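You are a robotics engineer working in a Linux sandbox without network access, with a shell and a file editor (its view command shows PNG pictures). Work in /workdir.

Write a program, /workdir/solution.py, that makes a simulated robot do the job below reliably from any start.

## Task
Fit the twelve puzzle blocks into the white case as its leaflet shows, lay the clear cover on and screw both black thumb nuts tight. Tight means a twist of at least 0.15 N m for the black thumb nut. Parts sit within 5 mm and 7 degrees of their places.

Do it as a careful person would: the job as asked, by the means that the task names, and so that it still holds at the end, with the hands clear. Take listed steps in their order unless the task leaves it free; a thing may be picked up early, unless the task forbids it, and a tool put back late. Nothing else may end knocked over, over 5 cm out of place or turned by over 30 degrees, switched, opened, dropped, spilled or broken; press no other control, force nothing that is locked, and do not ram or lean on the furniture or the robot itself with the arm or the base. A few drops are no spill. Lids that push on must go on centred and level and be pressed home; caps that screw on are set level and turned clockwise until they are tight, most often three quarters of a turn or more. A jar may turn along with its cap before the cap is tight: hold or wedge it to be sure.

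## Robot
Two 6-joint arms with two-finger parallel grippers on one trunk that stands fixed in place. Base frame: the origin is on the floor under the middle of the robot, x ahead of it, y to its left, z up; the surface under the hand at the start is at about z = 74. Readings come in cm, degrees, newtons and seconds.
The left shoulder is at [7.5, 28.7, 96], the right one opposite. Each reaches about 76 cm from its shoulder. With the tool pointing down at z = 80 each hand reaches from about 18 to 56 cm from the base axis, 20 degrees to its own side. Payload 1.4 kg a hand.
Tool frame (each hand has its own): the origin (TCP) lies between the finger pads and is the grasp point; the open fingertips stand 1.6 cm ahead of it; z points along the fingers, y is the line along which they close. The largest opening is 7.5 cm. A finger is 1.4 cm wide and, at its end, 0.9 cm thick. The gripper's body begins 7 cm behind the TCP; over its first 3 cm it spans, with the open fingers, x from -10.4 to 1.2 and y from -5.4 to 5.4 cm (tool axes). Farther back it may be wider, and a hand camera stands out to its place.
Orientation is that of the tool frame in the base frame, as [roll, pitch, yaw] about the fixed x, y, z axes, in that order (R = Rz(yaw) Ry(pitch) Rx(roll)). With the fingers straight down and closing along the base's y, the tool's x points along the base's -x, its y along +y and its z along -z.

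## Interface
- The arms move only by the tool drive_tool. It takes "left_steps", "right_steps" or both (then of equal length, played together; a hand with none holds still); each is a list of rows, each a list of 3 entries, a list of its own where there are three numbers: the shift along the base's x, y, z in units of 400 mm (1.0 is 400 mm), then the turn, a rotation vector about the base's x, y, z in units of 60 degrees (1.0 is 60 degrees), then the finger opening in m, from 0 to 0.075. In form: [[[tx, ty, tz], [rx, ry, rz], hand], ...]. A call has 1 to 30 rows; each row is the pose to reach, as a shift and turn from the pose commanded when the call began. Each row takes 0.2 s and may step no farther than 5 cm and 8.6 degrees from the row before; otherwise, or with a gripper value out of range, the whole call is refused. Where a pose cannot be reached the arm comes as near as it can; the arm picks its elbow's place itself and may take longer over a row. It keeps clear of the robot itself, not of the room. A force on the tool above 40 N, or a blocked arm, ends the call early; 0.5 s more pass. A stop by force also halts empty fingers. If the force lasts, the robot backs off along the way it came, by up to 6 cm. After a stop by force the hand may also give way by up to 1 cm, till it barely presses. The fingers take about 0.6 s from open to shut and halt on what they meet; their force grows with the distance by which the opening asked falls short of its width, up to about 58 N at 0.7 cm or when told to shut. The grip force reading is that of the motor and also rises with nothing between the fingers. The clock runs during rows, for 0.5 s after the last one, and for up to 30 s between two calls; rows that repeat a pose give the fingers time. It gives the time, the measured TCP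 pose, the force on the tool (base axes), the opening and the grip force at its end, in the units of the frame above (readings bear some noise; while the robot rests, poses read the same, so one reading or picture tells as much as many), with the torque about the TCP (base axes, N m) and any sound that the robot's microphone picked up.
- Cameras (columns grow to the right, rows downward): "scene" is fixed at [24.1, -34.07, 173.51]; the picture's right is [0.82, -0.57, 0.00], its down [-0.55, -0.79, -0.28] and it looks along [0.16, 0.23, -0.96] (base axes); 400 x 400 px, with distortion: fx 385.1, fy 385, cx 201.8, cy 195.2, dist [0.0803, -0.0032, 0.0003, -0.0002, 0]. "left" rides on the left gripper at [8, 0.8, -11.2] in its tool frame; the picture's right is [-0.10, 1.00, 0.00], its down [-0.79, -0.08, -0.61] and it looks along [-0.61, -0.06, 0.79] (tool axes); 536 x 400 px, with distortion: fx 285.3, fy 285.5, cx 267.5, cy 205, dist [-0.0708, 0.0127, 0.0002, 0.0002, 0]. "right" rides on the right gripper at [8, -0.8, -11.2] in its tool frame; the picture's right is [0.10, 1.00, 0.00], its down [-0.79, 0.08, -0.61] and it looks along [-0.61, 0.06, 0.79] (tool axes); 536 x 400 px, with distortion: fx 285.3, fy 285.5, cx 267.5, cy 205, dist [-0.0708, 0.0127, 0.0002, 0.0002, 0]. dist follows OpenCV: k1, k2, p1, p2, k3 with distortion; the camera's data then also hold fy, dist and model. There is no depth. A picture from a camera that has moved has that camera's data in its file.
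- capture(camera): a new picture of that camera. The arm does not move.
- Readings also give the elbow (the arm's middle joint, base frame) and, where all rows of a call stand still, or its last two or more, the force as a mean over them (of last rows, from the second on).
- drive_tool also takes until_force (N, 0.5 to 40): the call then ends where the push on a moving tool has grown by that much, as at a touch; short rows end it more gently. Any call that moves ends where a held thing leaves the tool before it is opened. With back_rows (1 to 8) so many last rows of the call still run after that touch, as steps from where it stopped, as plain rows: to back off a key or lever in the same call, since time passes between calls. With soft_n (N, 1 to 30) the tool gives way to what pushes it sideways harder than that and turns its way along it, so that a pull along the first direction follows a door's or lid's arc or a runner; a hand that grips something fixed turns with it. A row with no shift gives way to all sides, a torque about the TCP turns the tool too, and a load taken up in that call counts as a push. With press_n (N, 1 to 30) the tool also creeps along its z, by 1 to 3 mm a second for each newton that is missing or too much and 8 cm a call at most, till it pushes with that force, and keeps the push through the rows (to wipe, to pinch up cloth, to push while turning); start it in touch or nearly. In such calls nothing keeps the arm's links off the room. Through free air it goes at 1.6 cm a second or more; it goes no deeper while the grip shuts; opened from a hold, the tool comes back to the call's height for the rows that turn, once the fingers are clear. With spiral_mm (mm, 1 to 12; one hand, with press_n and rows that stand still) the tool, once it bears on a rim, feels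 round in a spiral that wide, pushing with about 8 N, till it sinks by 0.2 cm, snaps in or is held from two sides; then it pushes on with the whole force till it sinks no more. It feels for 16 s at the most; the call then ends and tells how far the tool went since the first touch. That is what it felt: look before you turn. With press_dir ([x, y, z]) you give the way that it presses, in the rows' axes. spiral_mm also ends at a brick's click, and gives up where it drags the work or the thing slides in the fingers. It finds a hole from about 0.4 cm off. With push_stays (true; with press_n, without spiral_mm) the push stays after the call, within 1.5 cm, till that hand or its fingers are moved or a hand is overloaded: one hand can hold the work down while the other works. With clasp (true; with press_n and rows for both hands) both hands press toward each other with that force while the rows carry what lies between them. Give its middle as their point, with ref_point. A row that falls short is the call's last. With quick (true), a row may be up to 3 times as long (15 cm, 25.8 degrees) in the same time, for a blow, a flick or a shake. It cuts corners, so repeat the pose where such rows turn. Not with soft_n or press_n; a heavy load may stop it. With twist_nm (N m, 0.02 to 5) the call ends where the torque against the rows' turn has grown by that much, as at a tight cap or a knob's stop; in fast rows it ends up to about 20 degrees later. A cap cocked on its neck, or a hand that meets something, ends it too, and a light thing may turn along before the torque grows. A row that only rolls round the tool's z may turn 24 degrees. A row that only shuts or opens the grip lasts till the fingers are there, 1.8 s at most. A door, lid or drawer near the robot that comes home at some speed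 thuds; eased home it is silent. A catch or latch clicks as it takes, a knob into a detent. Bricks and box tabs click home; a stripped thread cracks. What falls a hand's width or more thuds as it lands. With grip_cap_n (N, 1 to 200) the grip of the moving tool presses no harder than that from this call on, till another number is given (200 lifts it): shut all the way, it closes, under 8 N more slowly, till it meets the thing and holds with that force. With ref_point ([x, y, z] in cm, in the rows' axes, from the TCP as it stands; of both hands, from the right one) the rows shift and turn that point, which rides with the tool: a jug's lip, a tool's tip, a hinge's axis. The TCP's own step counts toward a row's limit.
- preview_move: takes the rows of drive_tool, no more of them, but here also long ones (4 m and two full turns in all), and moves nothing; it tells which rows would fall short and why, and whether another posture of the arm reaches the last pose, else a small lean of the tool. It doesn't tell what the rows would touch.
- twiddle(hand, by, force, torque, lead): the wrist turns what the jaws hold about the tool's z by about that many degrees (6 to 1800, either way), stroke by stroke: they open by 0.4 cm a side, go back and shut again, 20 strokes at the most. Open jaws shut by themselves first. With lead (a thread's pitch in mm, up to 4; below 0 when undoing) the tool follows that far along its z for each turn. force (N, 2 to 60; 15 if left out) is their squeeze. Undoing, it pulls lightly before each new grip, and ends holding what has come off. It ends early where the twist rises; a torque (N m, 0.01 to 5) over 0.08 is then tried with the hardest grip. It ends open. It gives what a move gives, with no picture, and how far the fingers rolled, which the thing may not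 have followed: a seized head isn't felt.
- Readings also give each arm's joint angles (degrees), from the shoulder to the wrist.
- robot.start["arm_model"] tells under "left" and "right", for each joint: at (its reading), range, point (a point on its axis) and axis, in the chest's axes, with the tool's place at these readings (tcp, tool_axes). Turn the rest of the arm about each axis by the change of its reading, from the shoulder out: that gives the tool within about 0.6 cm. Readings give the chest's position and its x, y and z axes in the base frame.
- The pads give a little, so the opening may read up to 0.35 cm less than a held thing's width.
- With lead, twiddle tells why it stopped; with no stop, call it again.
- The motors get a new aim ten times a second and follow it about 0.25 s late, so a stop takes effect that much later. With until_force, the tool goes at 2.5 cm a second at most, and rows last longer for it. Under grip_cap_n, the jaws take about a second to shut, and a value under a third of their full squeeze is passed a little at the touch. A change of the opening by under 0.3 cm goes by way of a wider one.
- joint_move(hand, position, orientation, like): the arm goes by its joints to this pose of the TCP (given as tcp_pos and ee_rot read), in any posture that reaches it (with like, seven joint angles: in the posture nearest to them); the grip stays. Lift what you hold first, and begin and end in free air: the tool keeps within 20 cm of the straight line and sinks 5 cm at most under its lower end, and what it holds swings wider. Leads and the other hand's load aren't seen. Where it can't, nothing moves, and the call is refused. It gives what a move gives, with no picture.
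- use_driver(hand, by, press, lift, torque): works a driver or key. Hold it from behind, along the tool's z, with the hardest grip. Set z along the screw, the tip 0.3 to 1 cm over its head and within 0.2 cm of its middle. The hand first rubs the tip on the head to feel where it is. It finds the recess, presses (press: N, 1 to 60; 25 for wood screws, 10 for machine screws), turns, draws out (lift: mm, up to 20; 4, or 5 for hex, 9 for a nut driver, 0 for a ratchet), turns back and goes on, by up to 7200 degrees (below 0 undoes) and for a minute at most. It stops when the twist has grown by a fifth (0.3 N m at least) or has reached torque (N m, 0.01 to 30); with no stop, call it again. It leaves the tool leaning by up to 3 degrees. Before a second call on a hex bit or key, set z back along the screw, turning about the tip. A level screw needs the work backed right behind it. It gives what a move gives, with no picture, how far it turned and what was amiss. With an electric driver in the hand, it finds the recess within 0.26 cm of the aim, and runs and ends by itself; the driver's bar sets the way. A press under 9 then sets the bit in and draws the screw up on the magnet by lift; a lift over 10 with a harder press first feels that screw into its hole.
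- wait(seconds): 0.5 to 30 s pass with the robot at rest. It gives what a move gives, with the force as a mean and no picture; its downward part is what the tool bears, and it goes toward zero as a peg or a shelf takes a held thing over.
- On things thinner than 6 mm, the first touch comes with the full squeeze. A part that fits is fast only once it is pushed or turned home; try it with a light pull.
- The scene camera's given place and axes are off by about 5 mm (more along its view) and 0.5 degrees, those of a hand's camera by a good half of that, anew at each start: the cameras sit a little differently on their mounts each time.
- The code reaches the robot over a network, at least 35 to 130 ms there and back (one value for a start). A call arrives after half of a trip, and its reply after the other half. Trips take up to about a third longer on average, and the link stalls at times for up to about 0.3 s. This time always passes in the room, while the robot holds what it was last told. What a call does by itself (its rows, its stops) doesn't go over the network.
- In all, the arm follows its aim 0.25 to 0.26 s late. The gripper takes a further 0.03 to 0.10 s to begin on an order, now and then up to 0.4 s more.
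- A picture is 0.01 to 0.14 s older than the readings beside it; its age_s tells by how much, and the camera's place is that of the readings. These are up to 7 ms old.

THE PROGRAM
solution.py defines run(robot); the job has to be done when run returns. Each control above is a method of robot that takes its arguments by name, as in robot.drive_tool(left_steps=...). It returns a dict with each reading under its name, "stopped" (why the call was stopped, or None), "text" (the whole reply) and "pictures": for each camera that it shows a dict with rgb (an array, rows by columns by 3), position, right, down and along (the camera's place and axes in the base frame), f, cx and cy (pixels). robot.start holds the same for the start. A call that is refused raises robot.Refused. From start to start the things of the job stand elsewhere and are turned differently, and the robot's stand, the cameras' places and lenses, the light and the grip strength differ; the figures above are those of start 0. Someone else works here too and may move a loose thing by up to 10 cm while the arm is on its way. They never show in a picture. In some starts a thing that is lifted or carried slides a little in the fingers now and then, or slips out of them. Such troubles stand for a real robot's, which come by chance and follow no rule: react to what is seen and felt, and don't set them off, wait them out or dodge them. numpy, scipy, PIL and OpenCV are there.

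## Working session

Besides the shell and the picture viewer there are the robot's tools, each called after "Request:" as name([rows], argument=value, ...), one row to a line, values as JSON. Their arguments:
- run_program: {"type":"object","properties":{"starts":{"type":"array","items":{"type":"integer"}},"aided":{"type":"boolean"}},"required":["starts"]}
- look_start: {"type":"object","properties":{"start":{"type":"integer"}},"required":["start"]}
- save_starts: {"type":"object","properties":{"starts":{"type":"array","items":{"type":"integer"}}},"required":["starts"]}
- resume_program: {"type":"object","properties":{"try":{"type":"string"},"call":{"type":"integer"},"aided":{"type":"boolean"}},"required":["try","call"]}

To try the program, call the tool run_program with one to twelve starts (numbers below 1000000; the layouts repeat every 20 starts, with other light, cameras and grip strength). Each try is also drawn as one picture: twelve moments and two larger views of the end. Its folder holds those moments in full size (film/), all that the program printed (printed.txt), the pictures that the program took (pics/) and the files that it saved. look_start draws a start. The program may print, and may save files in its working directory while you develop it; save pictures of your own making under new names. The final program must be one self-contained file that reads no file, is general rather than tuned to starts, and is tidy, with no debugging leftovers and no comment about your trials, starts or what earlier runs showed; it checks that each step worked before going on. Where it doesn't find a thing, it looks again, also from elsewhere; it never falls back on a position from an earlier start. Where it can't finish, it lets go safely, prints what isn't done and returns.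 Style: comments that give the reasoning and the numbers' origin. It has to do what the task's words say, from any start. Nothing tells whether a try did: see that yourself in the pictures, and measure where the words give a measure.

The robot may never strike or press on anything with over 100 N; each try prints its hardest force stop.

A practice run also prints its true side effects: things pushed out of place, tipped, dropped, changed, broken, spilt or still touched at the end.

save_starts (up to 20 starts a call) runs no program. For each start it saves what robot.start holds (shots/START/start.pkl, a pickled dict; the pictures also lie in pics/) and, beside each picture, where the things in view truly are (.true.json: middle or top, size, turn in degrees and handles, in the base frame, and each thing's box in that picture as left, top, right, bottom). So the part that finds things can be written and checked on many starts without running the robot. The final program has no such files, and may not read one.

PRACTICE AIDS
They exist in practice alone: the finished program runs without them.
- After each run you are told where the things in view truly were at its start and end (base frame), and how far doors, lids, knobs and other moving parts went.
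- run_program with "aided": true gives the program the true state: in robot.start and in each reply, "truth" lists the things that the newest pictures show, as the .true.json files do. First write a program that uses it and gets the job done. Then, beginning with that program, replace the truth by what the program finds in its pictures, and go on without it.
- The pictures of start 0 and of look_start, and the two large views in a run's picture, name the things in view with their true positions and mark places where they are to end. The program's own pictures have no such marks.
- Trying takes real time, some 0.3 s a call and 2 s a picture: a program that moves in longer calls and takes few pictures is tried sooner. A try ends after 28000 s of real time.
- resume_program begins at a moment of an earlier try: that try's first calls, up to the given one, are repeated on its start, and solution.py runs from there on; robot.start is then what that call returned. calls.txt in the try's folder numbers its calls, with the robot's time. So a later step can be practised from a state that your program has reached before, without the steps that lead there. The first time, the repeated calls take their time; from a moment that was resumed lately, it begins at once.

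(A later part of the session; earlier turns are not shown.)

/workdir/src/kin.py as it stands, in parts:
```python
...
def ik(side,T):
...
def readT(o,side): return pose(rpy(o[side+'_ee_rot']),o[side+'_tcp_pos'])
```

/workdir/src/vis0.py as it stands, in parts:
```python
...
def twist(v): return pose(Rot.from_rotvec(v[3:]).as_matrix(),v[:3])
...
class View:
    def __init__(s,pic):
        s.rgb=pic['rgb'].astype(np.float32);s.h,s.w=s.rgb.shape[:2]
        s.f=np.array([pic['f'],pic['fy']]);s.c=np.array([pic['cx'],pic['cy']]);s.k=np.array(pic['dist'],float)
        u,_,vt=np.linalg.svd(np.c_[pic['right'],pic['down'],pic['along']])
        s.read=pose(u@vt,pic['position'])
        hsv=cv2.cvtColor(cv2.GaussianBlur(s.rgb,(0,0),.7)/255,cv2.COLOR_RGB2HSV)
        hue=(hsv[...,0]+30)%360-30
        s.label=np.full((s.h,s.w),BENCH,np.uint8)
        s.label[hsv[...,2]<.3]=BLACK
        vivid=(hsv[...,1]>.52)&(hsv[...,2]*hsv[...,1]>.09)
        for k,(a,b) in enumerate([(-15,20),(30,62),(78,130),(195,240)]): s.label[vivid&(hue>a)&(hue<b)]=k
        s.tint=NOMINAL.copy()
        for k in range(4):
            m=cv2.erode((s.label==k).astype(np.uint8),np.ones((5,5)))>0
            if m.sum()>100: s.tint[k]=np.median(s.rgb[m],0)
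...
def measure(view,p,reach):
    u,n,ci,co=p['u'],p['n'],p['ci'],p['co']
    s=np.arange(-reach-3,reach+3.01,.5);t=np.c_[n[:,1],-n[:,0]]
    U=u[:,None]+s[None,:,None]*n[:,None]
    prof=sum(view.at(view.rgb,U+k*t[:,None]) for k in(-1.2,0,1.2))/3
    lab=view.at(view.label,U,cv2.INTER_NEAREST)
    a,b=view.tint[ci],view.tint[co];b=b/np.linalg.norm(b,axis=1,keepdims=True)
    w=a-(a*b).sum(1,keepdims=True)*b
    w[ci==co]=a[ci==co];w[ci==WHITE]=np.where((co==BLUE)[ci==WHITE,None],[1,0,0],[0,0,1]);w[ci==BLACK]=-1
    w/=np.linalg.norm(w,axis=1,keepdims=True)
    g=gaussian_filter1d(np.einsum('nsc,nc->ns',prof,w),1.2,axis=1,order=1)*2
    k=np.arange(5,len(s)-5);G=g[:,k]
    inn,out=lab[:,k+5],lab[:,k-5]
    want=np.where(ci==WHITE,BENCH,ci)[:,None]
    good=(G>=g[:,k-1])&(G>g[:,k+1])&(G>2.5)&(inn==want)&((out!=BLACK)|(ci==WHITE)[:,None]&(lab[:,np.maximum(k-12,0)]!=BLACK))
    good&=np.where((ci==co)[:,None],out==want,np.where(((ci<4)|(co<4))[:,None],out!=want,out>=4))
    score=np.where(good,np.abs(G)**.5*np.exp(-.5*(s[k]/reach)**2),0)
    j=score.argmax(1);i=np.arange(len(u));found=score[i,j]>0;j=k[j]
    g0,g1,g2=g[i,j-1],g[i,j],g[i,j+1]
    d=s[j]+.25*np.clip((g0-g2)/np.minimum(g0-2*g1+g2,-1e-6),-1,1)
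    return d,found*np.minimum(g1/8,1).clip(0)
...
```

```bash
cd /workdir; cat > an14.py <<'E'
exec(open('src/kin.py').read())
import pickle,glob
np.set_printoptions(precision=2,suppress=True,linewidth=200)
L=pickle.load(open('runs/005_start9/log.pkl','rb'))
M=[e for e in L if e['kind']=='move' and e['side']=='right' and e['tag']];T0=M[0]['cmd'];q0=ik('right',T0)
for e in M:
    T=readT(e['o'],'right');print('%4s'%e['tag'],(e['cmd']-T0)[:3,3]*10,(T-T0)[:3,3]*10,ik('right',e['cmd'])-q0,ik('right',T)-q0,e['o']['right_ft_force'])
E
python3 an14.py | sed 's/  */ /g'
```

```text
wait [0. 0. 0.] [1.2 1. 4.2] [0. 0. 0. 0. 0. 0.] [-0.05 -0.46 -0.36 0.47 -0.05 0.03] [0.0, -0.2, 0.1]
wait [0. 0. 0.] [1.1 1. 4.2] [0. 0. 0. 0. 0. 0.] [-0.06 -0.4 -0.46 0.59 -0.09 0.03] [-0.2, -1.1, 0.9]
wait [0. 0. 0.] [1.1 1. 4.1] [0. 0. 0. 0. 0. 0.] [-0.06 -0.39 -0.45 0.57 -0.09 0.03] [-0.3, 0.1, -0.3]
 ax0 [ 1. -0. 0.] [1. 0.9 2.8] [-0.1 0.13 -0.22 0.08 -0.01 -0.1 ] [-0.06 -0.27 -0.3 0.31 -0.09 0.03] [-0.4, 0.1, 0.8]
 ax0 [ 2. -0. 0.] [ 1.6 -0.2 1.8] [-0.21 0.26 -0.43 0.16 -0.03 -0.21] [-0.22 -0.12 -0.27 0.26 -0.05 -0.02] [-0.3, -1.1, -0.8]
 ax0 [ 3. -0. 0.] [1.1 0.6 0.5] [-0.31 0.4 -0.65 0.24 -0.04 -0.31] [-0.07 0.24 -0.53 0.38 -0.04 0.03] [-1.2, -2.2, -0.9]
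 ax0 [ 4. -0. 0.] [2. 0.4 0.7] [-0.41 0.53 -0.87 0.32 -0.05 -0.41] [-0.21 0.2 -0.52 0.27 -0.09 -0.02] [-0.4, -0.3, -0.1]
 ax0 [ 5. -0. 0.] [2.3 0.6 0.7] [-0.52 0.66 -1.09 0.4 -0.07 -0.51] [-0.22 0.27 -0.63 0.32 -0.09 -0.03] [-1.2, 0.2, 0.5]
 ax0 [ 6. -0. 0.] [3.7 0.1 0.6] [-0.62 0.79 -1.31 0.48 -0.08 -0.61] [-0.42 0.4 -0.82 0.36 -0.12 -0.22] [-0.2, -1.2, 0.6]
 ax0 [ 5. -0. 0.] [3.7 0.1 0.6] [-0.52 0.66 -1.09 0.4 -0.07 -0.51] [-0.4 0.33 -0.7 0.23 -0.08 -0.21] [0.2, 0.2, 0.3]
 ax0 [ 4. -0. 0.] [3.4 0.4 0.7] [-0.41 0.53 -0.87 0.32 -0.05 -0.41] [-0.34 0.32 -0.71 0.25 -0.08 -0.24] [0.4, 0.2, -0.2]
 ax0 [ 3. -0. 0.] [3. 0.6 0.8] [-0.31 0.4 -0.65 0.24 -0.04 -0.31] [-0.27 0.28 -0.68 0.25 -0.08 -0.27] [0.4, -0.2, -0.4]
 ax0 [ 2. -0. 0.] [2.8 0.7 0.7] [-0.21 0.26 -0.43 0.16 -0.03 -0.21] [-0.26 0.35 -0.77 0.36 -0.12 -0.26] [-0.5, 0.1, -0.9]
 ax0 [ 1. -0. 0.] [ 1. -0.4 -0.9] [-0.1 0.13 -0.22 0.08 -0.01 -0.1 ] [-0.18 0.33 -0.29 0.14 -0.11 -0.17] [0.7, -0.2, 0.6]
 ax0 [-0. -0. 0.] [ 1. -0.5 -0.9] [ 0. -0. 0. -0. 0. -0.] [-0.19 0.31 -0.27 0.13 -0.11 -0.18] [1.3, 0.8, -0.1]
 ax0 [-1. -0. 0.] [-0.6 -1. -2.2] [ 0.1 -0.13 0.22 -0.08 0.01 0.1 ] [-0.06 0.29 0.12 -0.1 -0.04 -0.04] [-0.8, 0.4, -0.1]
 ax0 [-2. -0. 0.] [-0.7 -0.7 -1.7] [ 0.21 -0.26 0.43 -0.16 0.03 0.21] [-0.02 0.26 0.04 0.02 -0.02 0.1 ] [0.0, 1.0, -0.1]
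 ax0 [-0. -0. 0.] [-0.4 -0.9 -1.7] [ 0. -0. 0. -0. 0. -0.] [-0.07 0.27 0.02 0.03 -0.03 0.04] [0.4, 0.2, 0.8]
 ax1 [-0. 1. 0.] [-0.4 -0.3 -1.1] [ 0.1 0.13 -0.22 0.09 0.01 0.1 ] [-0.03 0.18 0.01 -0. -0.07 0.08] [-0.7, -0.4, -0.3]
 ax1 [-0. 2. 0.] [-0.8 0.2 -1. ] [ 0.21 0.27 -0.44 0.19 0.03 0.21] [ 0.06 0.18 -0.02 0.03 -0.06 0.17] [0.2, 0.5, -0.4]
 ax1 [-0. 3. 0.] [-0.7 0.2 -1. ] [ 0.31 0.4 -0.66 0.28 0.04 0.31] [ 0.05 0.19 -0.04 0.04 -0.06 0.16] [-1.1, -0.1, 0.0]
 ax1 [-0. 4. 0.] [0.5 1.9 0. ] [ 0.42 0.53 -0.89 0.38 0.05 0.41] [ 0.1 0.28 -0.47 0.15 -0.07 0.2 ] [0.9, -0.3, -0.6]
 ax1 [-0. 5. 0.] [0.1 3.3 0.7] [ 0.52 0.67 -1.11 0.47 0.07 0.52] [ 0.31 0.27 -0.63 0.25 0. 0.4 ] [-0.4, -1.4, 0.0]
 ax1 [-0. 6. 0.] [0.2 5.2 0. ] [ 0.62 0.8 -1.33 0.57 0.08 0.62] [ 0.46 0.58 -0.96 0.24 -0.07 0.54] [-1.7, -1.1, 0.1]
 ax1 [-0. 5. 0.] [0.4 5. 0.2] [ 0.52 0.67 -1.11 0.47 0.07 0.52] [ 0.42 0.56 -0.98 0.27 -0.07 0.5 ] [0.4, 0.2, 0.1]
 ax1 [-0. 4. 0.] [0.7 4.7 0.3] [ 0.42 0.53 -0.89 0.38 0.05 0.41] [ 0.35 0.55 -0.98 0.29 -0.08 0.44] [-0.5, 0.4, 0.3]
 ax1 [-0. 3. 0.] [0.5 4.2 0. ] [ 0.31 0.4 -0.66 0.28 0.04 0.31] [ 0.32 0.48 -0.8 0.17 -0.07 0.5 ] [0.0, -0.5, 0.3]
 ax1 [-0. 2. 0.] [-0.1 2.5 -0.6] [ 0.21 0.27 -0.44 0.19 0.03 0.21] [ 0.2 0.42 -0.54 0.19 -0.08 0.41] [0.8, 0.3, 0.0]
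 ax1 [-0. 1. 0.] [-0.2 2. -0.7] [ 0.1 0.13 -0.22 0.09 0.01 0.1 ] [ 0.18 0.46 -0.57 0.31 -0.04 0.39] [-0.3, 1.0, -0.4]
 ax1 [-0. -0. 0.] [-0.8 1.2 -1.5] [ 0. -0. 0. -0. 0. -0.] [ 0.15 0.44 -0.32 0.16 -0.09 0.26] [1.4, 0.5, -0.9]
 ax1 [-0. -1. 0.] [-0.5 0.5 -0.8] [-0.11 -0.13 0.22 -0.09 -0.01 -0.1 ] [ 0.04 0.31 -0.29 0.26 -0.11 0.16] [0.7, 0.6, -0.4]
 ax1 [-0. -2. 0.] [-1.2 -0.6 -1.1] [-0.21 -0.26 0.44 -0.18 -0.03 -0.21] [ 0.04 0.14 0.08 0.11 -0.02 0.16] [0.1, 0.9, -0.4]
 ax1 [-0. -0. 0.] [-1.4 -0.4 -1.2] [ 0. -0. 0. -0. 0. -0.] [ 0.08 0.15 0.08 0.09 -0.01 0.2 ] [0.0, 0.4, 0.6]
 ax2 [-0. -0. 1.] [-1.4 -0.2 -0.8] [ 0. -0.11 -0.08 0.19 0. -0. ] [ 0.1 0.13 0.01 0.19 -0.01 0.22] [0.4, -0.4, -0.5]
 ax2 [-0. -0. 2.] [-1.6 -0.1 -0.6] [ 0. -0.22 -0.16 0.38 0. -0. ] [ 0.13 0.1 0.01 0.22 -0.01 0.25] [0.6, 0.6, -0.6]
 ax2 [-0. -0. 3.] [-1.5 -0. -0.1] [ 0. -0.33 -0.25 0.58 0. -0. ] [ 0.12 0.14 -0.19 0.46 -0.05 0.24] [-0.1, 0.2, -0.2]
 ax2 [-0. -0. 4.] [-1.5 -0.1 0.4] [ 0. -0.44 -0.33 0.77 0. -0. ] [ 0.11 0.07 -0.21 0.55 -0.05 0.23] [-1.3, 0.3, -0.5]
 ax2 [-0. -0. 5.] [-1.3 0.2 1.8] [ 0. -0.55 -0.42 0.96 0. -0. ] [ 0.11 -0.2 -0.14 0.53 -0.06 0.22] [0.2, -0.4, 0.4]
 ax2 [-0. -0. 6.] [-1.6 -0.4 2.5] [ 0. -0.65 -0.5 1.16 0. -0. ] [ 0.1 -0.28 -0.18 0.79 -0.01 0.22] [0.7, -0.6, 0.1]
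 ax2 [-0. -0. 5.] [-1.8 0.1 2.8] [ 0. -0.55 -0.42 0.96 0. -0. ] [ 0.14 -0.31 -0.21 0.8 -0.11 0.16] [-0.3, -1.7, 0.2]
 ax2 [-0. -0. 4.] [-1.1 -0.5 2.9] [ 0. -0.44 -0.33 0.77 0. -0. ] [ 0. -0.31 -0.24 0.83 -0.11 0.12] [0.0, 0.4, -0.2]
 ax2 [-0. -0. 3.] [-1.1 -0.1 2.8] [ 0. -0.33 -0.25 0.58 0. -0. ] [ 0.06 -0.32 -0.2 0.71 -0.06 0.17] [-0.2, -0.3, 0.7]
 ax2 [-0. -0. 2.] [-0.7 0.2 2.8] [ 0. -0.22 -0.16 0.38 0. -0. ] [ 0.07 -0.3 -0.24 0.64 -0.02 0.17] [0.0, -0.9, 0.7]
 ax2 [-0. -0. 1.] [-0.7 0.2 2.8] [ 0. -0.11 -0.08 0.19 0. -0. ] [ 0.07 -0.3 -0.24 0.64 -0.02 0.17] [-0.4, 0.0, 0.2]
 ax2 [-0. -0. 0.] [-0.7 1.7 2.4] [ 0. -0. 0. -0. 0. -0.] [ 0.23 -0.24 -0.25 0.36 -0.02 0.22] [0.8, 0.7, -1.1]
 ax2 [-0. -0. -1.] [-0. 1.3 1.7] [ 0. 0.11 0.08 -0.19 0. -0. ] [ 0.11 -0.12 -0.25 0.25 -0.02 0.2 ] [0.3, -0.2, 0.5]
 ax2 [-0. -0. -2.] [0.7 1.3 0.1] [ 0. 0.22 0.16 -0.38 0. -0. ] [ 0.01 0.04 -0.09 -0.2 -0.07 0.2 ] [1.4, 0.6, 0.4]
 ax2 [-0. -0. 0.] [0.2 1.3 0. ] [ 0. -0. 0. -0. 0. -0.] [ 0.09 0.09 -0.15 -0.06 -0.02 0.18] [0.3, -0.5, 0.5]
 yaw [-0. -0. 0.] [0.3 1. 0. ] [ 0.02 0.01 -0.01 -0.02 -0.06 -0.47] [ 0.07 0.07 -0.12 -0.1 -0.08 -0.24] [-0.1, 0.7, 0.1]
 yaw [-0. -0. 0.] [0.2 0.5 0. ] [ 0.05 0.02 -0.02 -0.05 -0.12 -0.95] [ 0.1 0.03 -0.06 -0.12 -0.07 -0.9 ] [0.3, -0.7, 0.1]
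 yaw [-0. -0. 0.] [0.3 0.4 0. ] [ 0.07 0.02 -0.03 -0.07 -0.18 -1.42] [ 0.1 0.04 -0.07 -0.14 -0.13 -1.3 ] [-0.2, -0.5, 0.5]
 yaw [-0. -0. 0.] [0.3 0.4 0. ] [ 0.1 0.03 -0.05 -0.09 -0.24 -1.89] [ 0.14 0.07 -0.12 -0.08 -0.05 -1.45] [0.4, 0.5, 1.1]
 yaw [-0. -0. 0.] [ 0.5 -0.3 -0.2] [ 0.15 0.04 -0.07 -0.13 -0.37 -2.84] [ 0.14 0.07 -0.07 -0.16 -0.1 -2.54] [0.6, -0.6, 1.1]
 yaw [-0. -0. 0.] [ 0.6 -0.4 -0.3] [ 0.12 0.04 -0.06 -0.11 -0.3 -2.36] [ 0.12 0.08 -0.06 -0.18 -0.09 -2.47] [-0.3, -0.7, 0.4]
 yaw [-0. -0. 0.] [ 0.1 0.2 -0.2] [ 0.1 0.03 -0.05 -0.09 -0.24 -1.89] [ 0.22 0.08 -0.08 -0.13 -0.04 -2.07] [0.0, -0.5, -0.1]
 yaw [-0. -0. 0.] [ 0.4 0.2 -0.1] [ 0.07 0.02 -0.03 -0.07 -0.18 -1.42] [ 0.15 -0. 0.02 -0.27 -0.07 -1.85] [-0.5, -0.5, 0.1]
 yaw [-0. -0. 0.] [0.1 0.7 0. ] [ 0.05 0.02 -0.02 -0.05 -0.12 -0.95] [ 0.17 -0.02 0.03 -0.27 -0.09 -1.33] [0.3, -1.1, -0.5]
 yaw [-0. -0. 0.] [0.3 0.8 0. ] [ 0. -0. 0. -0. 0. -0.] [ 0.07 -0.03 0.04 -0.26 -0.06 -0.44] [-0.6, -0.5, 0.7]
```

```bash
mkdir -p /workdir/s && cd /workdir/s && cat > a_geom.py <<'E'
"""Fit twelve puzzle blocks into their case, lay the cover on and screw down two thumb nuts.

The blocks have 1 mm of play, while the arms' readings are off by up to a centimetre and several
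degrees. So everything is measured with the hand cameras: the edges of known shapes are fitted to
each picture, and one Kalman filter holds both the poses of the things and the errors of the arms.
Each transfer is planned against a collision model, watched, and checked once it is done.

Units are cm, degrees and newtons; only rotation vectors are in radians. A pose is a 4 x 4 matrix.
"""
import itertools

import cv2
import numpy as np
from scipy.ndimage import gaussian_filter1d

TABLE = 74.0                        # height of the bench, from the robot's description
UP = np.array([0.0, 0.0, 1.0])
DOWN = np.diag([-1.0, 1.0, -1.0])   # the tool with its fingers straight down


# ------------------------------------------------------------------------------------ geometry

def rx(angle):
    c, s = np.cos(np.radians(angle)), np.sin(np.radians(angle))
    return np.array([[1, 0, 0], [0, c, -s], [0, s, c]])


def ry(angle):
    c, s = np.cos(np.radians(angle)), np.sin(np.radians(angle))
    return np.array([[c, 0, s], [0, 1, 0], [-s, 0, c]])


def rz(angle):
    c, s = np.cos(np.radians(angle)), np.sin(np.radians(angle))
    return np.array([[c, -s, 0], [s, c, 0], [0, 0, 1]])


def pose(rotation, position):
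    T = np.eye(4)
    T[:3, :3], T[:3, 3] = rotation, position
    return T


def level(x, y, z, yaw=0.0):
    return pose(rz(yaw), (x, y, z))


def inverse(T):
    return pose(T[:3, :3].T, -T[:3, 3] @ T[:3, :3])


def apply(T, points):
    return points @ T[:3, :3].T + T[:3, 3]


def shifted(T, shift):
    return pose(T[:3, :3], T[:3, 3] + shift)


def nudged(T, twist):
    """T shifted by twist[:3] and turned about its own origin by twist[3:], in its parent's axes."""
    return pose(cv2.Rodrigues(np.array(twist[3:], float))[0] @ T[:3, :3], T[:3, 3] + twist[:3])


def gap(A, B):
    """The twist that nudges A onto B."""
    return np.r_[B[:3, 3] - A[:3, 3], cv2.Rodrigues(B[:3, :3] @ A[:3, :3].T)[0].ravel()]


def distance(A, B):
    return np.linalg.norm(A[:3, 3] - B[:3, 3])


def angle_between(A, B):
    return np.degrees(np.linalg.norm(gap(A, B)[3:]))


def bearing(vector):
    return np.degrees(np.arctan2(vector[1], vector[0]))


def heading(T):
    return bearing(T[:3, 0])


def lean(T):
    return np.degrees(np.arccos(np.clip(T[2, 2], -1, 1)))


def wrap(angle, period=360):
    return (angle + period / 2) % period - period / 2


def unit(vectors):
    return vectors / (np.linalg.norm(vectors, axis=-1, keepdims=True) + 1e-12)


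def grid(*axes):
    return np.stack(np.meshgrid(*axes, indexing='ij'), -1).astype(float)


# ---------------------------------------------------------------------------------- kinematics

# Closed form of the chain in robot.start["arm_model"]. The joints are azimuth, shoulder, elbow,
# wrist pitch, wrist yaw and roll. The TCP lies 4.4 cm off the roll axis.
SHOULDERS = {'left': np.array([6.0, 30.0, 96.0]), 'right': np.array([6.0, -30.0, 96.0])}
OFFSET, UPPER_ARM, FOREARM, WRIST, ELBOW_BEND = 2.0, 26.4, 25.224, 7.4, 13.76
TCP_FROM_WRIST = np.array([4.4, 0.0, 16.633])
Q_MIN = np.array([-148.0, -88.0, 20.0, -88.0, -88.0, -118.0])
Q_MAX = np.array([148.0, 118.0, 175.0, 88.0, 88.0, 118.0])


def link_angles(q):
    return np.radians([q[1], q[1] + q[2] - ELBOW_BEND, q[1] + q[2] + q[3]])


def joint_points(side, q):
    """Where the elbow, the wrist's pitch joint and its yaw joint are."""
    angles, lengths = link_angles(q), np.array([UPPER_ARM, FOREARM, WRIST])
    out, up = OFFSET + np.cumsum(lengths * np.sin(angles)), np.cumsum(lengths * np.cos(angles))
    azimuth = np.radians(q[0])
    return SHOULDERS[side] + np.c_[out * np.cos(azimuth), out * np.sin(azimuth), up]


def forward(side, q):
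    R = rz(q[0]) @ ry(q[1] + q[2] + q[3]) @ rx(q[4]) @ rz(q[5])
    return pose(R, joint_points(side, q)[2] + R @ TCP_FROM_WRIST)


def backward(side, T):
    """Joint angles for a tool pose. Beyond reach the elbow comes out straight, under its limit."""
    wrist = T[:3, 3] - T[:3, :3] @ TCP_FROM_WRIST - SHOULDERS[side]
    azimuth = bearing(wrist)
    M = rz(-azimuth) @ T[:3, :3]
    pitch = np.arctan2(M[0, 2], M[2, 2]) % (2 * np.pi)
    out = np.hypot(*wrist[:2]) - OFFSET - WRIST * np.sin(pitch)
    up = wrist[2] - WRIST * np.cos(pitch)
    elbow = np.arccos(np.clip((out ** 2 + up ** 2 - UPPER_ARM ** 2 - FOREARM ** 2)
                              / (2 * UPPER_ARM * FOREARM), -1, 1))
    shoulder = np.arctan2(out, up) - np.arctan2(FOREARM * np.sin(elbow),
                                                UPPER_ARM + FOREARM * np.cos(elbow))
    shoulder, elbow, pitch = np.degrees([shoulder, elbow, pitch]) + [0, ELBOW_BEND, 0]
    return np.array([azimuth, shoulder, elbow, pitch - shoulder - elbow,
                     np.degrees(np.arcsin(np.clip(-M[1, 2], -1, 1))), bearing([M[1, 1], M[1, 0]])])


def joint_margin(q):
    return np.minimum(q - Q_MIN, Q_MAX - q).min()


E
cat > b_shapes.py <<'E'
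# -------------------------------------------------------------------------------------- shapes
# All sizes were measured in hand camera pictures. A shape's origin is the middle of its underside.

RED, YELLOW, GREEN, BLUE, WHITE, BLACK, GLASS, BENCH, HAND = range(9)
TINTS = np.array([[190, 50, 38], [200, 160, 30], [75, 145, 35], [35, 85, 165], [200, 197, 192],
                  [40, 40, 40], [130, 135, 110], [185, 168, 143]], float)

# The leaflet's view from above, far row first, and the order of its steps. The blocks go by their
# usual pentomino letters.
LAYOUT = ['IPPYYYYVVV',
          'IPPXYLLLLV',
          'IPXXXFZZLV',
          'ITWXFFFZUU',
          'ITWWNNFZZU',
          'TTTWWNNNUU']
ORDER = 'IPVYXLZFTUNW'
COLOURS = dict(I=RED, Y=RED, F=RED, U=RED, L=YELLOW, T=YELLOW, N=YELLOW,
               P=GREEN, Z=GREEN, W=GREEN, X=BLUE, V=BLUE)
CELL, BLOCK_HEIGHT = 1.6, 1.8
INSET = 0.075       # a block's edge shows this far inside its cells: half the play, and a bevel
CHAMFER = 0.22      # lead-in round a block's underside
FLOOR, WALL, BOSS, STUD_TOP = 0.6, 1.4, 2.45, 3.9       # heights in the case
STUD_X = 9.8
PLATE, HANDLE_TOP = 0.3, 2.2                            # heights on the cover
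NUT_RADIUS, NUT_HEIGHT = 1.25, 1.5


def rectangle(x0, x1, y0, y1):
    return np.array([[x0, y0], [x1, y0], [x1, y1], [x0, y1]], float)


def circle(radius, n):
    angles = np.arange(n) * 2 * np.pi / n
    return radius * np.c_[np.cos(angles), np.sin(angles)]


def prism_edges(outline, bottom, top, colour, rim_only=False):
    """Edges of a prism with an anticlockwise outline (clockwise for a hole).

    An edge is (start, end, the normals of its two faces, the ways into those faces), and a colour.
    """
    edges = []
    points = np.c_[outline, np.zeros(len(outline))]
    for a, b, c in zip(points, np.roll(points, -1, 0), np.roll(points, -2, 0)):
        along, onward = unit(b - a), unit(c - b)
        out = np.cross(along, UP)
        edges.append([a + top * UP, b + top * UP, UP, out, -out, -UP])
        if not rim_only:
            edges.append([a + bottom * UP, b + bottom * UP, out, -UP, UP, -out])
            if onward @ out < 0:
                edges.append([b + bottom * UP, b + top * UP, out, np.cross(onward, UP),
                              -along, onward])
    return [(edge, colour) for edge in edges]


class Shape:
    """Boxes (low and high corner) that hide and hit other things, and edges to fit in pictures."""

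    def __init__(self, colour, boxes, edges=(), period=360, is_round=False):
        self.colour, self.period, self.is_round = colour, period, is_round
        self.boxes = np.array(boxes, float)
        self.edges = np.array([edge for edge, _ in edges])
        self.edge_colours = np.array([colour for _, colour in edges])
        self.low, self.high = self.boxes[:, 0].min(0), self.boxes[:, 1].max(0)
        self.radius = np.linalg.norm(np.maximum(-self.low, self.high)[:2])
        if is_round:
            self.radius = self.high[0]
            self.hulls = [np.array([[*p, z] for p in circle(box[1, 0], 16) for z in box[:, 2]])
                          for box in self.boxes]
        else:
            self.hulls = [grid(*box.T).reshape(-1, 3) for box in self.boxes]
        self.corners = np.vstack(self.hulls)

    def distances(self, points):
        """How far points in the shape's own frame are from it; negative inside."""
        middle, half = self.boxes.mean(1), np.diff(self.boxes, axis=1)[:, 0] / 2
        beyond = np.abs(points[:, None] - middle) - half
        if self.is_round:
            beyond[..., 0] = np.linalg.norm(points[:, None, :2], axis=2) - half[:, 0]
            beyond[..., 1] = -np.inf
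        return (np.linalg.norm(np.maximum(beyond, 0), axis=2) + np.minimum(beyond.max(2), 0)).min(1)


class Block(Shape):
    def __init__(self, letter):
        cells = np.array([[column - 4.5, 2.5 - row] for row, line in enumerate(LAYOUT)
                          for column, c in enumerate(line) if c == letter])
        middle = (cells.min(0) + cells.max(0)) / 2
        cells -= middle
        filled = {tuple(cell) for cell in cells}
        self.cells = cells * CELL
        self.home = level(*middle * CELL, FLOOR)        # its place in the case
        self.outline = self.walk_round(filled)
        spans = [(a, b) for a in cells for b in cells if (a <= b).all()
                 and ((cells >= a) & (cells <= b)).all(1).sum() == np.prod(b - a + 1)]
        largest = [(a, b) for a, b in spans
                   if sum((c <= a).all() and (d >= b).all() for c, d in spans) == 1]
        half = CELL / 2 - INSET
        boxes = [[[*(a * CELL - half), CHAMFER], [*(b * CELL + half), BLOCK_HEIGHT]]
                 for a, b in largest]
        period = (90 if filled == {(-y, x) for x, y in filled} else
                  180 if filled == {(-x, -y) for x, y in filled} else 360)
        colour = COLOURS[letter]
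        super().__init__(colour, boxes, prism_edges(self.outline, CHAMFER, BLOCK_HEIGHT, colour),
                         period)

    @staticmethod
    def walk_round(filled):
        ways = {}
        for x, y in filled:
            for dx, dy in (1, 0), (0, 1), (-1, 0), (0, -1):
                if (x + dx, y + dy) not in filled:
                    ways[x + (dx + dy) / 2, y + (dy - dx) / 2] = np.array([-dy, dx])
        point, last, outline = np.array(min(ways)), np.array([0, -1]), []
        for _ in ways:
            way = ways[tuple(point)]
            if (way != last).any():
                inward = np.array([-way[1] - last[1], way[0] + last[0]])
                outline.append(point * CELL + INSET * inward)
            point, last = point + way, way
        return np.array(outline)


def case_shape():
    x, y, inner_x, inner_y = 10.97, 5.56, 8.05, 4.85
    boxes = [[[-x, -y, 0], [x, y, FLOOR]]]
    edges = (prism_edges(rectangle(-x, x, -y, y), 0, WALL, WHITE, True)
             + prism_edges(rectangle(-inner_x, inner_x, -inner_y, inner_y)[::-1], 0, WALL, WHITE,
                           True))
    for s in -1, 1:
        boxes += [np.sort(np.array(box) * [s, s, 1], axis=0) for box in (
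            [[-x, inner_y, 0], [x, y, WALL]], [[inner_x, -y, 0], [x, y, WALL]],
            [[9.1, -3.97, 0], [10.77, 3.97, BOSS]],
            [[STUD_X - 0.3, -0.3, 0], [STUD_X + 0.3, 0.3, STUD_TOP]])]
        edges += prism_edges(s * rectangle(9.1, 10.77, -3.97, 3.97), 0, BOSS, WHITE, True)
    return Shape(WHITE, boxes, edges, 180)


BLOCKS = {letter: Block(letter) for letter in ORDER}
CASE = case_shape()
HANDLE_X, HANDLE_Y = 2.25, 0.75
# The cover's boxes hold only its handle, since the clear plate hides nothing.
COVER = Shape(BLACK, [[[-HANDLE_X, -HANDLE_Y, PLATE], [HANDLE_X, HANDLE_Y, HANDLE_TOP]]],
              prism_edges(rectangle(-HANDLE_X, HANDLE_X, -HANDLE_Y, HANDLE_Y), PLATE, HANDLE_TOP,
                          BLACK)
              + prism_edges(rectangle(-11, 11, -5.4, 5.4), 0, PLATE, GLASS), 180)
COVER_PLATE = Shape(GLASS, [[[-11, -5.4, 0], [11, 5.4, PLATE]]])
NUT_DISC = 0.5      # the knurled disc stands on a narrower hub
NUT = Shape(BLACK, [[[-NUT_RADIUS, -NUT_RADIUS, NUT_DISC], [NUT_RADIUS, NUT_RADIUS, NUT_HEIGHT]]],
            prism_edges(circle(NUT_RADIUS, 24), NUT_DISC, NUT_HEIGHT, BLACK)
            + prism_edges(circle(0.3, 10)[::-1], 0, NUT_HEIGHT, BLACK, True), is_round=True)

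# Cross sections of a finger from its tip up: tool z, x from, x to, thickness.
TIP = 1.6
FINGER = np.array([[TIP, -0.49, 0.57, 0.27], [0.54, -1.52, 0.57, 0.47], [-1.12, -2.61, 0.57, 0.75],
                   [-4.06, -4.54, 0.6, 1.97], [-5.6, -5.6, 1.0, 2.7], [-7.2, -8.0, 1.2, 2.7]])
PALM = np.array([[-10.4, -5.4, -11.0], [1.2, 5.4, -6.0]])


def finger_sections(opening):
    """Corners of the sections in the tool frame, by finger, section and corner."""
    return np.array([[[[x, s * (opening / 2 + y), z] for x in (x0, x1) for y in (0, thickness)]
                      for z, x0, x1, thickness in FINGER] for s in (-1, 1)])


E
cat > c_vision.py <<'E'
# -------------------------------------------------------------------------------------- vision

class View:
    """One picture of a hand camera, with each pixel sorted by its colour."""

    def __init__(self, picture, arm):
        self.arm, self.opening = arm, arm.opening
        self.rgb = picture['rgb']
        self.size = np.array(self.rgb.shape[1::-1])
        self.focal = np.array([picture['f'], picture['fy']])
        self.centre = np.array([picture['cx'], picture['cy']])
        self.lens = np.array(picture['dist'], float)
        self.q = backward(arm.side, read_camera(picture) @ inverse(arm.told_mount))
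        # Paint has a saturation over 0.55 and the bench one under 0.4, whatever the colour cast.
        hue, saturation, value = cv2.split(cv2.cvtColor(self.smooth() / 255, cv2.COLOR_RGB2HSV))
        hue = (hue + 30) % 360 - 30
        vivid = (saturation > 0.52) & (saturation * value > 0.09)
        self.label = np.where(value < 0.3, BLACK, BENCH).astype(np.uint8)
        for colour, (low, high) in enumerate([(-15, 20), (30, 62), (78, 130), (195, 240)]):
            self.label[vivid & (hue > low) & (hue < high)] = colour
        self.tints = TINTS.copy()
        for colour in range(4):
            core = cv2.erode(np.uint8(self.label == colour), np.ones((5, 5))) > 0
            if core.sum() > 100:
                self.tints[colour] = np.median(self.rgb[core], 0)

    def smooth(self):
        return cv2.GaussianBlur(self.rgb.astype(np.float32), (0, 0), 0.7)

    def project(self, points):
        """Pixels of points in the camera's frame, with OpenCV's model of distortion."""
        x = points[..., :2] / np.maximum(points[..., 2:], 1e-3)
        squares = np.minimum(x * x, 2.5)        # the polynomial folds back far outside the picture
        r = squares.sum(-1, keepdims=True)
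        k = self.lens
        return (x * (1 + k[0] * r + k[1] * r * r) + 2 * x[..., :1] * x[..., 1:] * k[2:4]
                + (r + 2 * squares) * k[[3, 2]]) * self.focal + self.centre

    def rays(self, pixels):
        rays = np.c_[(pixels - self.centre) / self.focal, np.ones(len(pixels))]
        for _ in range(4):
            rays[:, :2] += (pixels - self.project(rays)) / self.focal
        return rays

    def gradients(self, points, normals):
        """How many pixels along the normals the points move for each cm in the camera's frame."""
        pixels = self.project(points)
        return np.stack([((self.project(points + step) - pixels) * normals).sum(1) / 1e-3
                         for step in np.eye(3) * 1e-3], 1)

    def labels_at(self, pixels):
        return sample(self.label, pixels, cv2.INTER_NEAREST, HAND)

    def silhouette(self, hulls, grow=0):
        """Mask of convex sets of points in the camera's frame."""
        mask = np.zeros(self.label.shape, np.uint8)
        for hull in hulls:
            if hull[:, 2].min() > 1:
                fill_hull(mask, self.project(hull).clip(-2000, 2000))
        return cv2.dilate(mask, np.ones((2 * grow + 1, 2 * grow + 1))) > 0

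    def hide_hand(self):
        sections = finger_sections(self.opening)
        hulls = [finger[i:i + 2].reshape(-1, 3) for finger in sections
                 for i in range(len(FINGER) - 1)] + [grid(*PALM.T).reshape(-1, 3)]
        to_camera = inverse(self.arm.mount)
        self.label[self.silhouette([apply(to_camera, hull) for hull in hulls], 2)] = HAND

    def likeness(self, colour):
        """Image of how well each pixel suits a colour: 1 yes, -1 no, 0 hidden by the hand."""
        if colour == WHITE:
            # White is about 20 % bluer than the beige bench seen by the same camera.
            rgb = self.smooth() + 1
            image = np.clip((np.log(rgb[..., 2] / rgb[..., 0]) - self.arm.bench_hue - 0.1) / 0.05,
                            -1, 1)
            image[self.label != BENCH] = -0.5
        elif colour == BLACK:
            # Gloss lifts black to at most half the brightness of the bench.
            value = self.smooth().max(2)
            dark = value < 0.55 * np.median(value[self.label == BENCH])
            image = np.where(dark & (self.label > BLUE), 1, -1)
        else:
            image = np.where(self.label == colour, 1, -1)
        return np.where(self.label == HAND, 0, image).astype(np.float32)


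def read_camera(picture):
    u, _, vt = np.linalg.svd(np.c_[picture['right'], picture['down'], picture['along']])
    return pose(u @ vt, picture['position'])


def sample(image, pixels, mode=cv2.INTER_LINEAR, outside=0):
    pixels = pixels.astype(np.float32).clip(-1e4, 1e4)
    return cv2.remap(image, pixels[..., 0], pixels[..., 1], mode, borderValue=outside)


def fill_hull(mask, points):
    hull = cv2.convexHull(np.round(points * 8).astype(np.int32))
    cv2.fillConvexPoly(mask, hull, 1, shift=3)


def cast(bodies, rays):
    """Depth and number of the body that each ray hits. A body is a shape and its camera pose."""
    depth, which = np.full(len(rays), np.inf), np.full(len(rays), -1)
    for i, (shape, T) in enumerate(bodies):
        origin, ways = -T[:3, 3] @ T[:3, :3], rays @ T[:3, :3] + 1e-12
        a, b = (shape.low - origin) / ways, (shape.high - origin) / ways
        near = np.nonzero(np.minimum(a, b).max(1) <= np.maximum(a, b).min(1))[0]
        ways = ways[near]
        for low, high in shape.boxes:
            a, b = (low - origin) / ways, (high - origin) / ways
            enter, leave = np.minimum(a, b), np.maximum(a, b)
            if shape.is_round:
                squared = (ways[:, :2] ** 2).sum(1)
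                middle = -ways[:, :2] @ origin[:2] / squared
                chord = middle ** 2 - (origin[:2] @ origin[:2] - high[0] ** 2) / squared
                half = np.sign(chord) * np.sqrt(np.abs(chord))
                enter[:, 0], leave[:, 0] = middle - half, middle + half
            enter = enter.max(1)
            hit = (enter <= leave.min(1)) & (enter > 0) & (enter < depth[near])
            depth[near[hit]], which[near[hit]] = enter[hit], i
    return depth, which


class Edges:
    """Points every 4 pixels along the visible edges of some bodies, and where the picture has them.

    Each point has its body's number, its place in the camera's frame, a normal in the picture that
    points into its face, the offset along it at which an edge was found, and a weight (0: none).
    """

    def __init__(self, view, bodies, up, reach):
        self.view = view
        self.lay_out(bodies, up)
        self.offset = self.weight = np.zeros(0)
        if len(self.body):
            self.measure(reach)

    def lay_out(self, bodies, up):
        view = self.view
        body = np.concatenate([np.full(len(s.edges), i) for i, (s, _) in enumerate(bodies)])
        colour = np.concatenate([s.edge_colours for s, _ in bodies])
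        curved = np.array([s.is_round for s, _ in bodies])[body]
        edges = np.vstack([s.edges @ T[:3, :3].T + np.outer([1, 1, 0, 0, 0, 0], T[:3, 3])
                           for s, T in bodies])
        # An edge with one face in view is an outline. With two it is a crease, which shows only
        # where one of them faces up into the light and the other does not.
        faces = np.einsum('nfi,ni->nf', edges[:, 2:4], edges[:, 0]) < 0
        upward = edges[:, 2:4] @ up
        crease = faces.all(1)
        second = np.where(crease, upward[:, 1] > upward[:, 0], faces[:, 1])
        inward = np.where(second[:, None], edges[:, 5], edges[:, 4])
        usable = faces.any(1) & (edges[:, :2, 2].max(1) > 4)
        usable &= ~crease | (np.abs(upward[:, 0] - upward[:, 1]) > 0.5) & (colour != GLASS)
        start, span = edges[:, 0], edges[:, 1] - edges[:, 0]
        middle = start + span / 2
        length = 10 * np.linalg.norm(view.project(middle + span / 10) - view.project(middle), axis=1)
        length = np.clip(length, 1e-3, 400)
        end = np.where(curved, 0, 2.5)          # corners are blurred, so they are left out
        count = np.where(usable, np.ceil((length - 2 * end - 1) / 4), 0).clip(0).astype(int)
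        e = np.repeat(np.arange(len(edges)), count)
        k = np.arange(len(e)) - np.repeat(np.cumsum(count) - count, count)
        share = (end[e] + (k + 0.5) / count[e] * (length - 2 * end)[e]) / length[e]
        place = start[e] + span[e] * share[:, None]
        pixel = view.project(place)
        inside = (place[:, 2] > 4) & (pixel > 4).all(1) & (pixel < view.size - 5).all(1)
        e, place, pixel = e[inside], place[inside], pixel[inside]
        self.body = body[e]
        if not len(e):
            return
        normal = unit(view.project(place + 0.01 * unit(span[e])) - pixel)[:, ::-1] * [-1, 1]
        normal *= np.sign(((view.project(place + 0.01 * inward[e]) - pixel) * normal).sum(1)
                          + 1e-12)[:, None]
        beside = pixel[:, None] + np.array([0, 2.5, -2.5])[:, None] * normal[:, None]
        rays = view.rays(beside.reshape(-1, 2))
        rays[::3] = place / place[:, 2:]
        depth, which = (a.reshape(-1, 3) for a in cast(bodies, rays))
        own = which == self.body[:, None]
        clear = depth > place[:, 2:] - 0.03
        keep = clear[:, 0] & (clear | own).all(1) & (own[:, 2] | ~crease[e])
        keep &= (view.labels_at(beside) != HAND).all(1)
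        behind = np.array([s.colour for s, _ in bodies] + [BENCH])[which[:, 2]]
        # The clear plate shows only against the bench, and a colour against itself only as a lit
        # face against a shaded one.
        keep &= (colour[e] != GLASS) | (which[:, 1:] < 0).all(1)
        keep &= (colour[e] != behind) | (np.where(second, upward[:, 1], upward[:, 0])[e] > 0.7)
        self.body, self.place, self.pixel, self.normal, self.colour, self.behind = (
            a[keep] for a in (self.body, place, pixel, normal, colour[e], behind))

    def measure(self, reach):
        view, colour, behind = self.view, self.colour, self.behind
        steps = np.arange(-reach - 3, reach + 3.01, 0.5)
        line = self.pixel[:, None] + steps[None, :, None] * self.normal[:, None]
        across = self.normal[:, None, ::-1] * [-1, 1]
        rgb = view.rgb.astype(np.float32)
        profile = sum(sample(rgb, line + k * across) for k in (-1.2, 0, 1.2)) / 3
        # Each edge is sought in a mix of the channels that rises toward its face. For paint that
        # is the part of its colour which the background lacks, so shadows make no edge.
        tint, other = view.tints[colour], unit(view.tints[behind])
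        mix = tint - (tint * other).sum(1, keepdims=True) * other
        mix[colour == WHITE] = np.where((behind == BLUE)[colour == WHITE, None], [1, 0, 0], UP)
        mix[colour == BLACK] = -1
        mix[colour == GLASS] = [-1, 0.9, 0]
        alike = (colour == behind) & (colour != WHITE)
        mix[alike] = tint[alike]
        rise = 2 * gaussian_filter1d(np.einsum('nsc,nc->ns', profile, unit(mix)), 1.2, order=1)
        k = np.arange(5, len(steps) - 5)
        labels, value = view.labels_at(line), profile.max(2)
        inner, outer = labels[:, k + 5], labels[:, k - 5]
        colour, behind, alike = colour[:, None], behind[:, None], alike[:, None]
        fits = np.select(
            [colour <= BLUE, colour == WHITE, colour == GLASS],
            [(inner == colour) & ((outer == colour) == alike),
             (inner == BENCH) & ((outer > BLUE) | (behind <= BLUE)),
             (inner == BENCH) & (outer == BENCH)],
            (inner > BLUE) & np.where(alike, value[:, k + 5] < 120,
                                      value[:, k + 5] < 0.7 * value[:, k - 5]))
        peak = (rise[:, k] >= rise[:, k - 1]) & (rise[:, k] > rise[:, k + 1]) & (rise[:, k] > 2.5)
        score = np.where(peak & fits & (inner != HAND) & (outer != HAND),
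                         np.sqrt(np.abs(rise[:, k])) * np.exp(-0.5 * (steps[k] / reach) ** 2), 0)
        rows, best = np.arange(len(score)), k[score.argmax(1)]
        self.offset = steps[best] + 0.5 * vertex(*(rise[rows, best + i] for i in (-1, 0, 1)))
        self.weight = (score.max(1) > 0) * np.clip(rise[rows, best] / 8, 0, 1)


def vertex(before, at, after):
    """Where the parabola through three samples peaks, in steps from the middle one."""
    return 0.5 * np.clip((before - after) / np.minimum(before - 2 * at + after, -1e-6), -1, 1)


def fit_mount(views, told):
    """The camera's true pose on the gripper, from the outline of the empty fingers.

    It is told some 3 mm off, which would go straight into every grasp.
    """
    chain = np.array([[-3.88, 0, -3.06], [-1.52, 0, 0.54], [-0.49, 0, TIP], [0.57, 0, TIP],
                      [0.57, 0.27, TIP], [0.57, 0.75, -1.12], [0.6, 1.97, -4.06]])
    outline = np.vstack([np.hstack([a + (b - a) * (np.arange(n)[:, None] + 0.5) / n,
                                    np.tile(b - a, (n, 1))])
                         for a, b, n in zip(chain, chain[1:], (10, 3, 2, 1, 10, 10))])

    def outline_in(view, mount):
        points = np.vstack([(outline[:, :3] + [0, view.opening / 2, 0]) * [1, s, 1] for s in (1, -1)])
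        ways = np.vstack([outline[:, 3:] * [s, 1, s] for s in (1, -1)])
        points, ways = apply(inverse(mount), points), ways @ mount[:3, :3]
        pixels = view.project(points)
        return points, pixels, unit(view.project(points + 0.01 * ways) - pixels)[:, ::-1] * [-1, 1]

    shifts = grid(*[np.arange(-1.05, 1.06, 0.15)] * 3).reshape(-1, 3)
    score = -0.02 * len(views) * (shifts ** 2).sum(1)
    for view in views:
        points, _, normals = outline_in(view, told)
        pixels = view.project(points - (shifts @ told[:3, :3])[:, None])
        dark = np.float32(view.label == BLACK)
        score += (sample(dark, pixels + 2.5 * normals) - sample(dark, pixels - 2.5 * normals)).mean(1)
    # Unknowns: the mount's twist, and how far blur makes dark things look thinner (pixels).
    x = np.r_[shifts[score.argmax()], np.zeros(4)]
    prior = np.diag(np.array([0.3, 0.3, 0.3, 0.005, 0.005, 0.005, 0.3]) ** -2.0)
    for reach in 6, 4, 3, 2, 2:
        mount, H, b = nudged(told, x[:6]), prior.copy(), -prior @ x
        for view in views:
            points, pixels, normals = outline_in(view, mount)
            steps = np.arange(-reach - 3, reach + 3.01, 0.5)
            value = sample(np.float32(view.rgb.max(2)),
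                           pixels[:, None] + steps[None, :, None] * normals[:, None])
            fall = -2 * gaussian_filter1d(value, 1.0, order=1)
            rows, best = np.arange(len(fall)), 6 + fall[:, 6:-6].argmax(1)
            offset = steps[best] + 0.5 * vertex(*(fall[rows, best + i] for i in (-1, 0, 1))) - x[6]
            weight = ((fall[rows, best] > 12) & (value[rows, best + 5] < 80)) \
                / (1 + (offset / (0.3 * reach)) ** 2)
            g = view.gradients(points, normals) @ mount[:3, :3].T
            J = np.c_[-g, -np.cross(points @ mount[:3, :3].T, g), np.ones(len(g))]
            H, b = H + J.T @ (weight[:, None] * J), b + J.T @ (weight * offset)
        x = x + np.linalg.solve(H, b)
    return nudged(told, x[:6])


def match(view, camera, likeness, shapes, middle, reach, pixel_size):
    """The best (score up to 1, shape, pose) for some shapes lying flat within reach of middle.

    The picture is laid onto the plane of the shapes' tops and compared with their silhouettes:
    the inside has to have the colour, and a band of 6 mm round it should not.
    """
    eye, plane = camera[:3, 3], middle[2] + min(shapes[0].high[2], BLOCK_HEIGHT)
    half = int((max(shape.radius for shape in shapes) + 2.5) / pixel_size)
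    slack = int(reach / pixel_size)
    axis = np.arange(-half - slack, half + slack + 1) * pixel_size
    points = grid(middle[0] + axis, middle[1] + axis, [plane])[:, :, 0]
    patch = sample(likeness, view.project(apply(inverse(camera), points)))
    band = cv2.getStructuringElement(cv2.MORPH_ELLIPSE, (2 * round(0.6 / pixel_size) + 1,) * 2)
    best = (-1, None, None)
    for shape in shapes:
        for yaw in [0] if shape.is_round else range(0, shape.period, 4 if shape is CASE else 10):
            T, mask = level(*middle, yaw), np.zeros((2 * half + 1,) * 2, np.uint8)
            for hull in shape.hulls:
                rays = apply(T, hull) - eye
                spots = eye + rays * (plane - eye[2]) / rays[:, 2:] - middle
                fill_hull(mask, spots[:, 1::-1] / pixel_size + half)
            template = 1.5 * mask.astype(np.float32) - 0.5 * cv2.dilate(mask, band)
            scores = cv2.matchTemplate(patch, template.astype(np.float32), cv2.TM_CCORR)
            _, score, _, (j, i) = cv2.minMaxLoc(scores / np.abs(template).sum())
            if score > best[0]:
                best = (score, shape, shifted(T, [(i - slack) * pixel_size,
                                                  (j - slack) * pixel_size, 0]))
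    return best


def blobs(view, camera, mask, height):
    """Middles (on the plane at that height) and areas in cm^2 of the patches in a mask."""
    _, _, stats, middles = cv2.connectedComponentsWithStats(np.uint8(mask))
    for area, pixel in zip(stats[1:, cv2.CC_STAT_AREA], middles[1:]):
        if area > 40:
            ray = camera[:3, :3] @ view.rays(pixel[None])[0]
            # Flatter than 22 degrees, the sides of a thing hide too much of its outline.
            if unit(ray)[2] < -0.37:
                depth = (height - camera[2, 3]) / ray[2]
                yield camera[:3, 3] + depth * ray, area * (depth / view.focal[0]) ** 2 / -ray[2]


E
```

```text
(no output)
```

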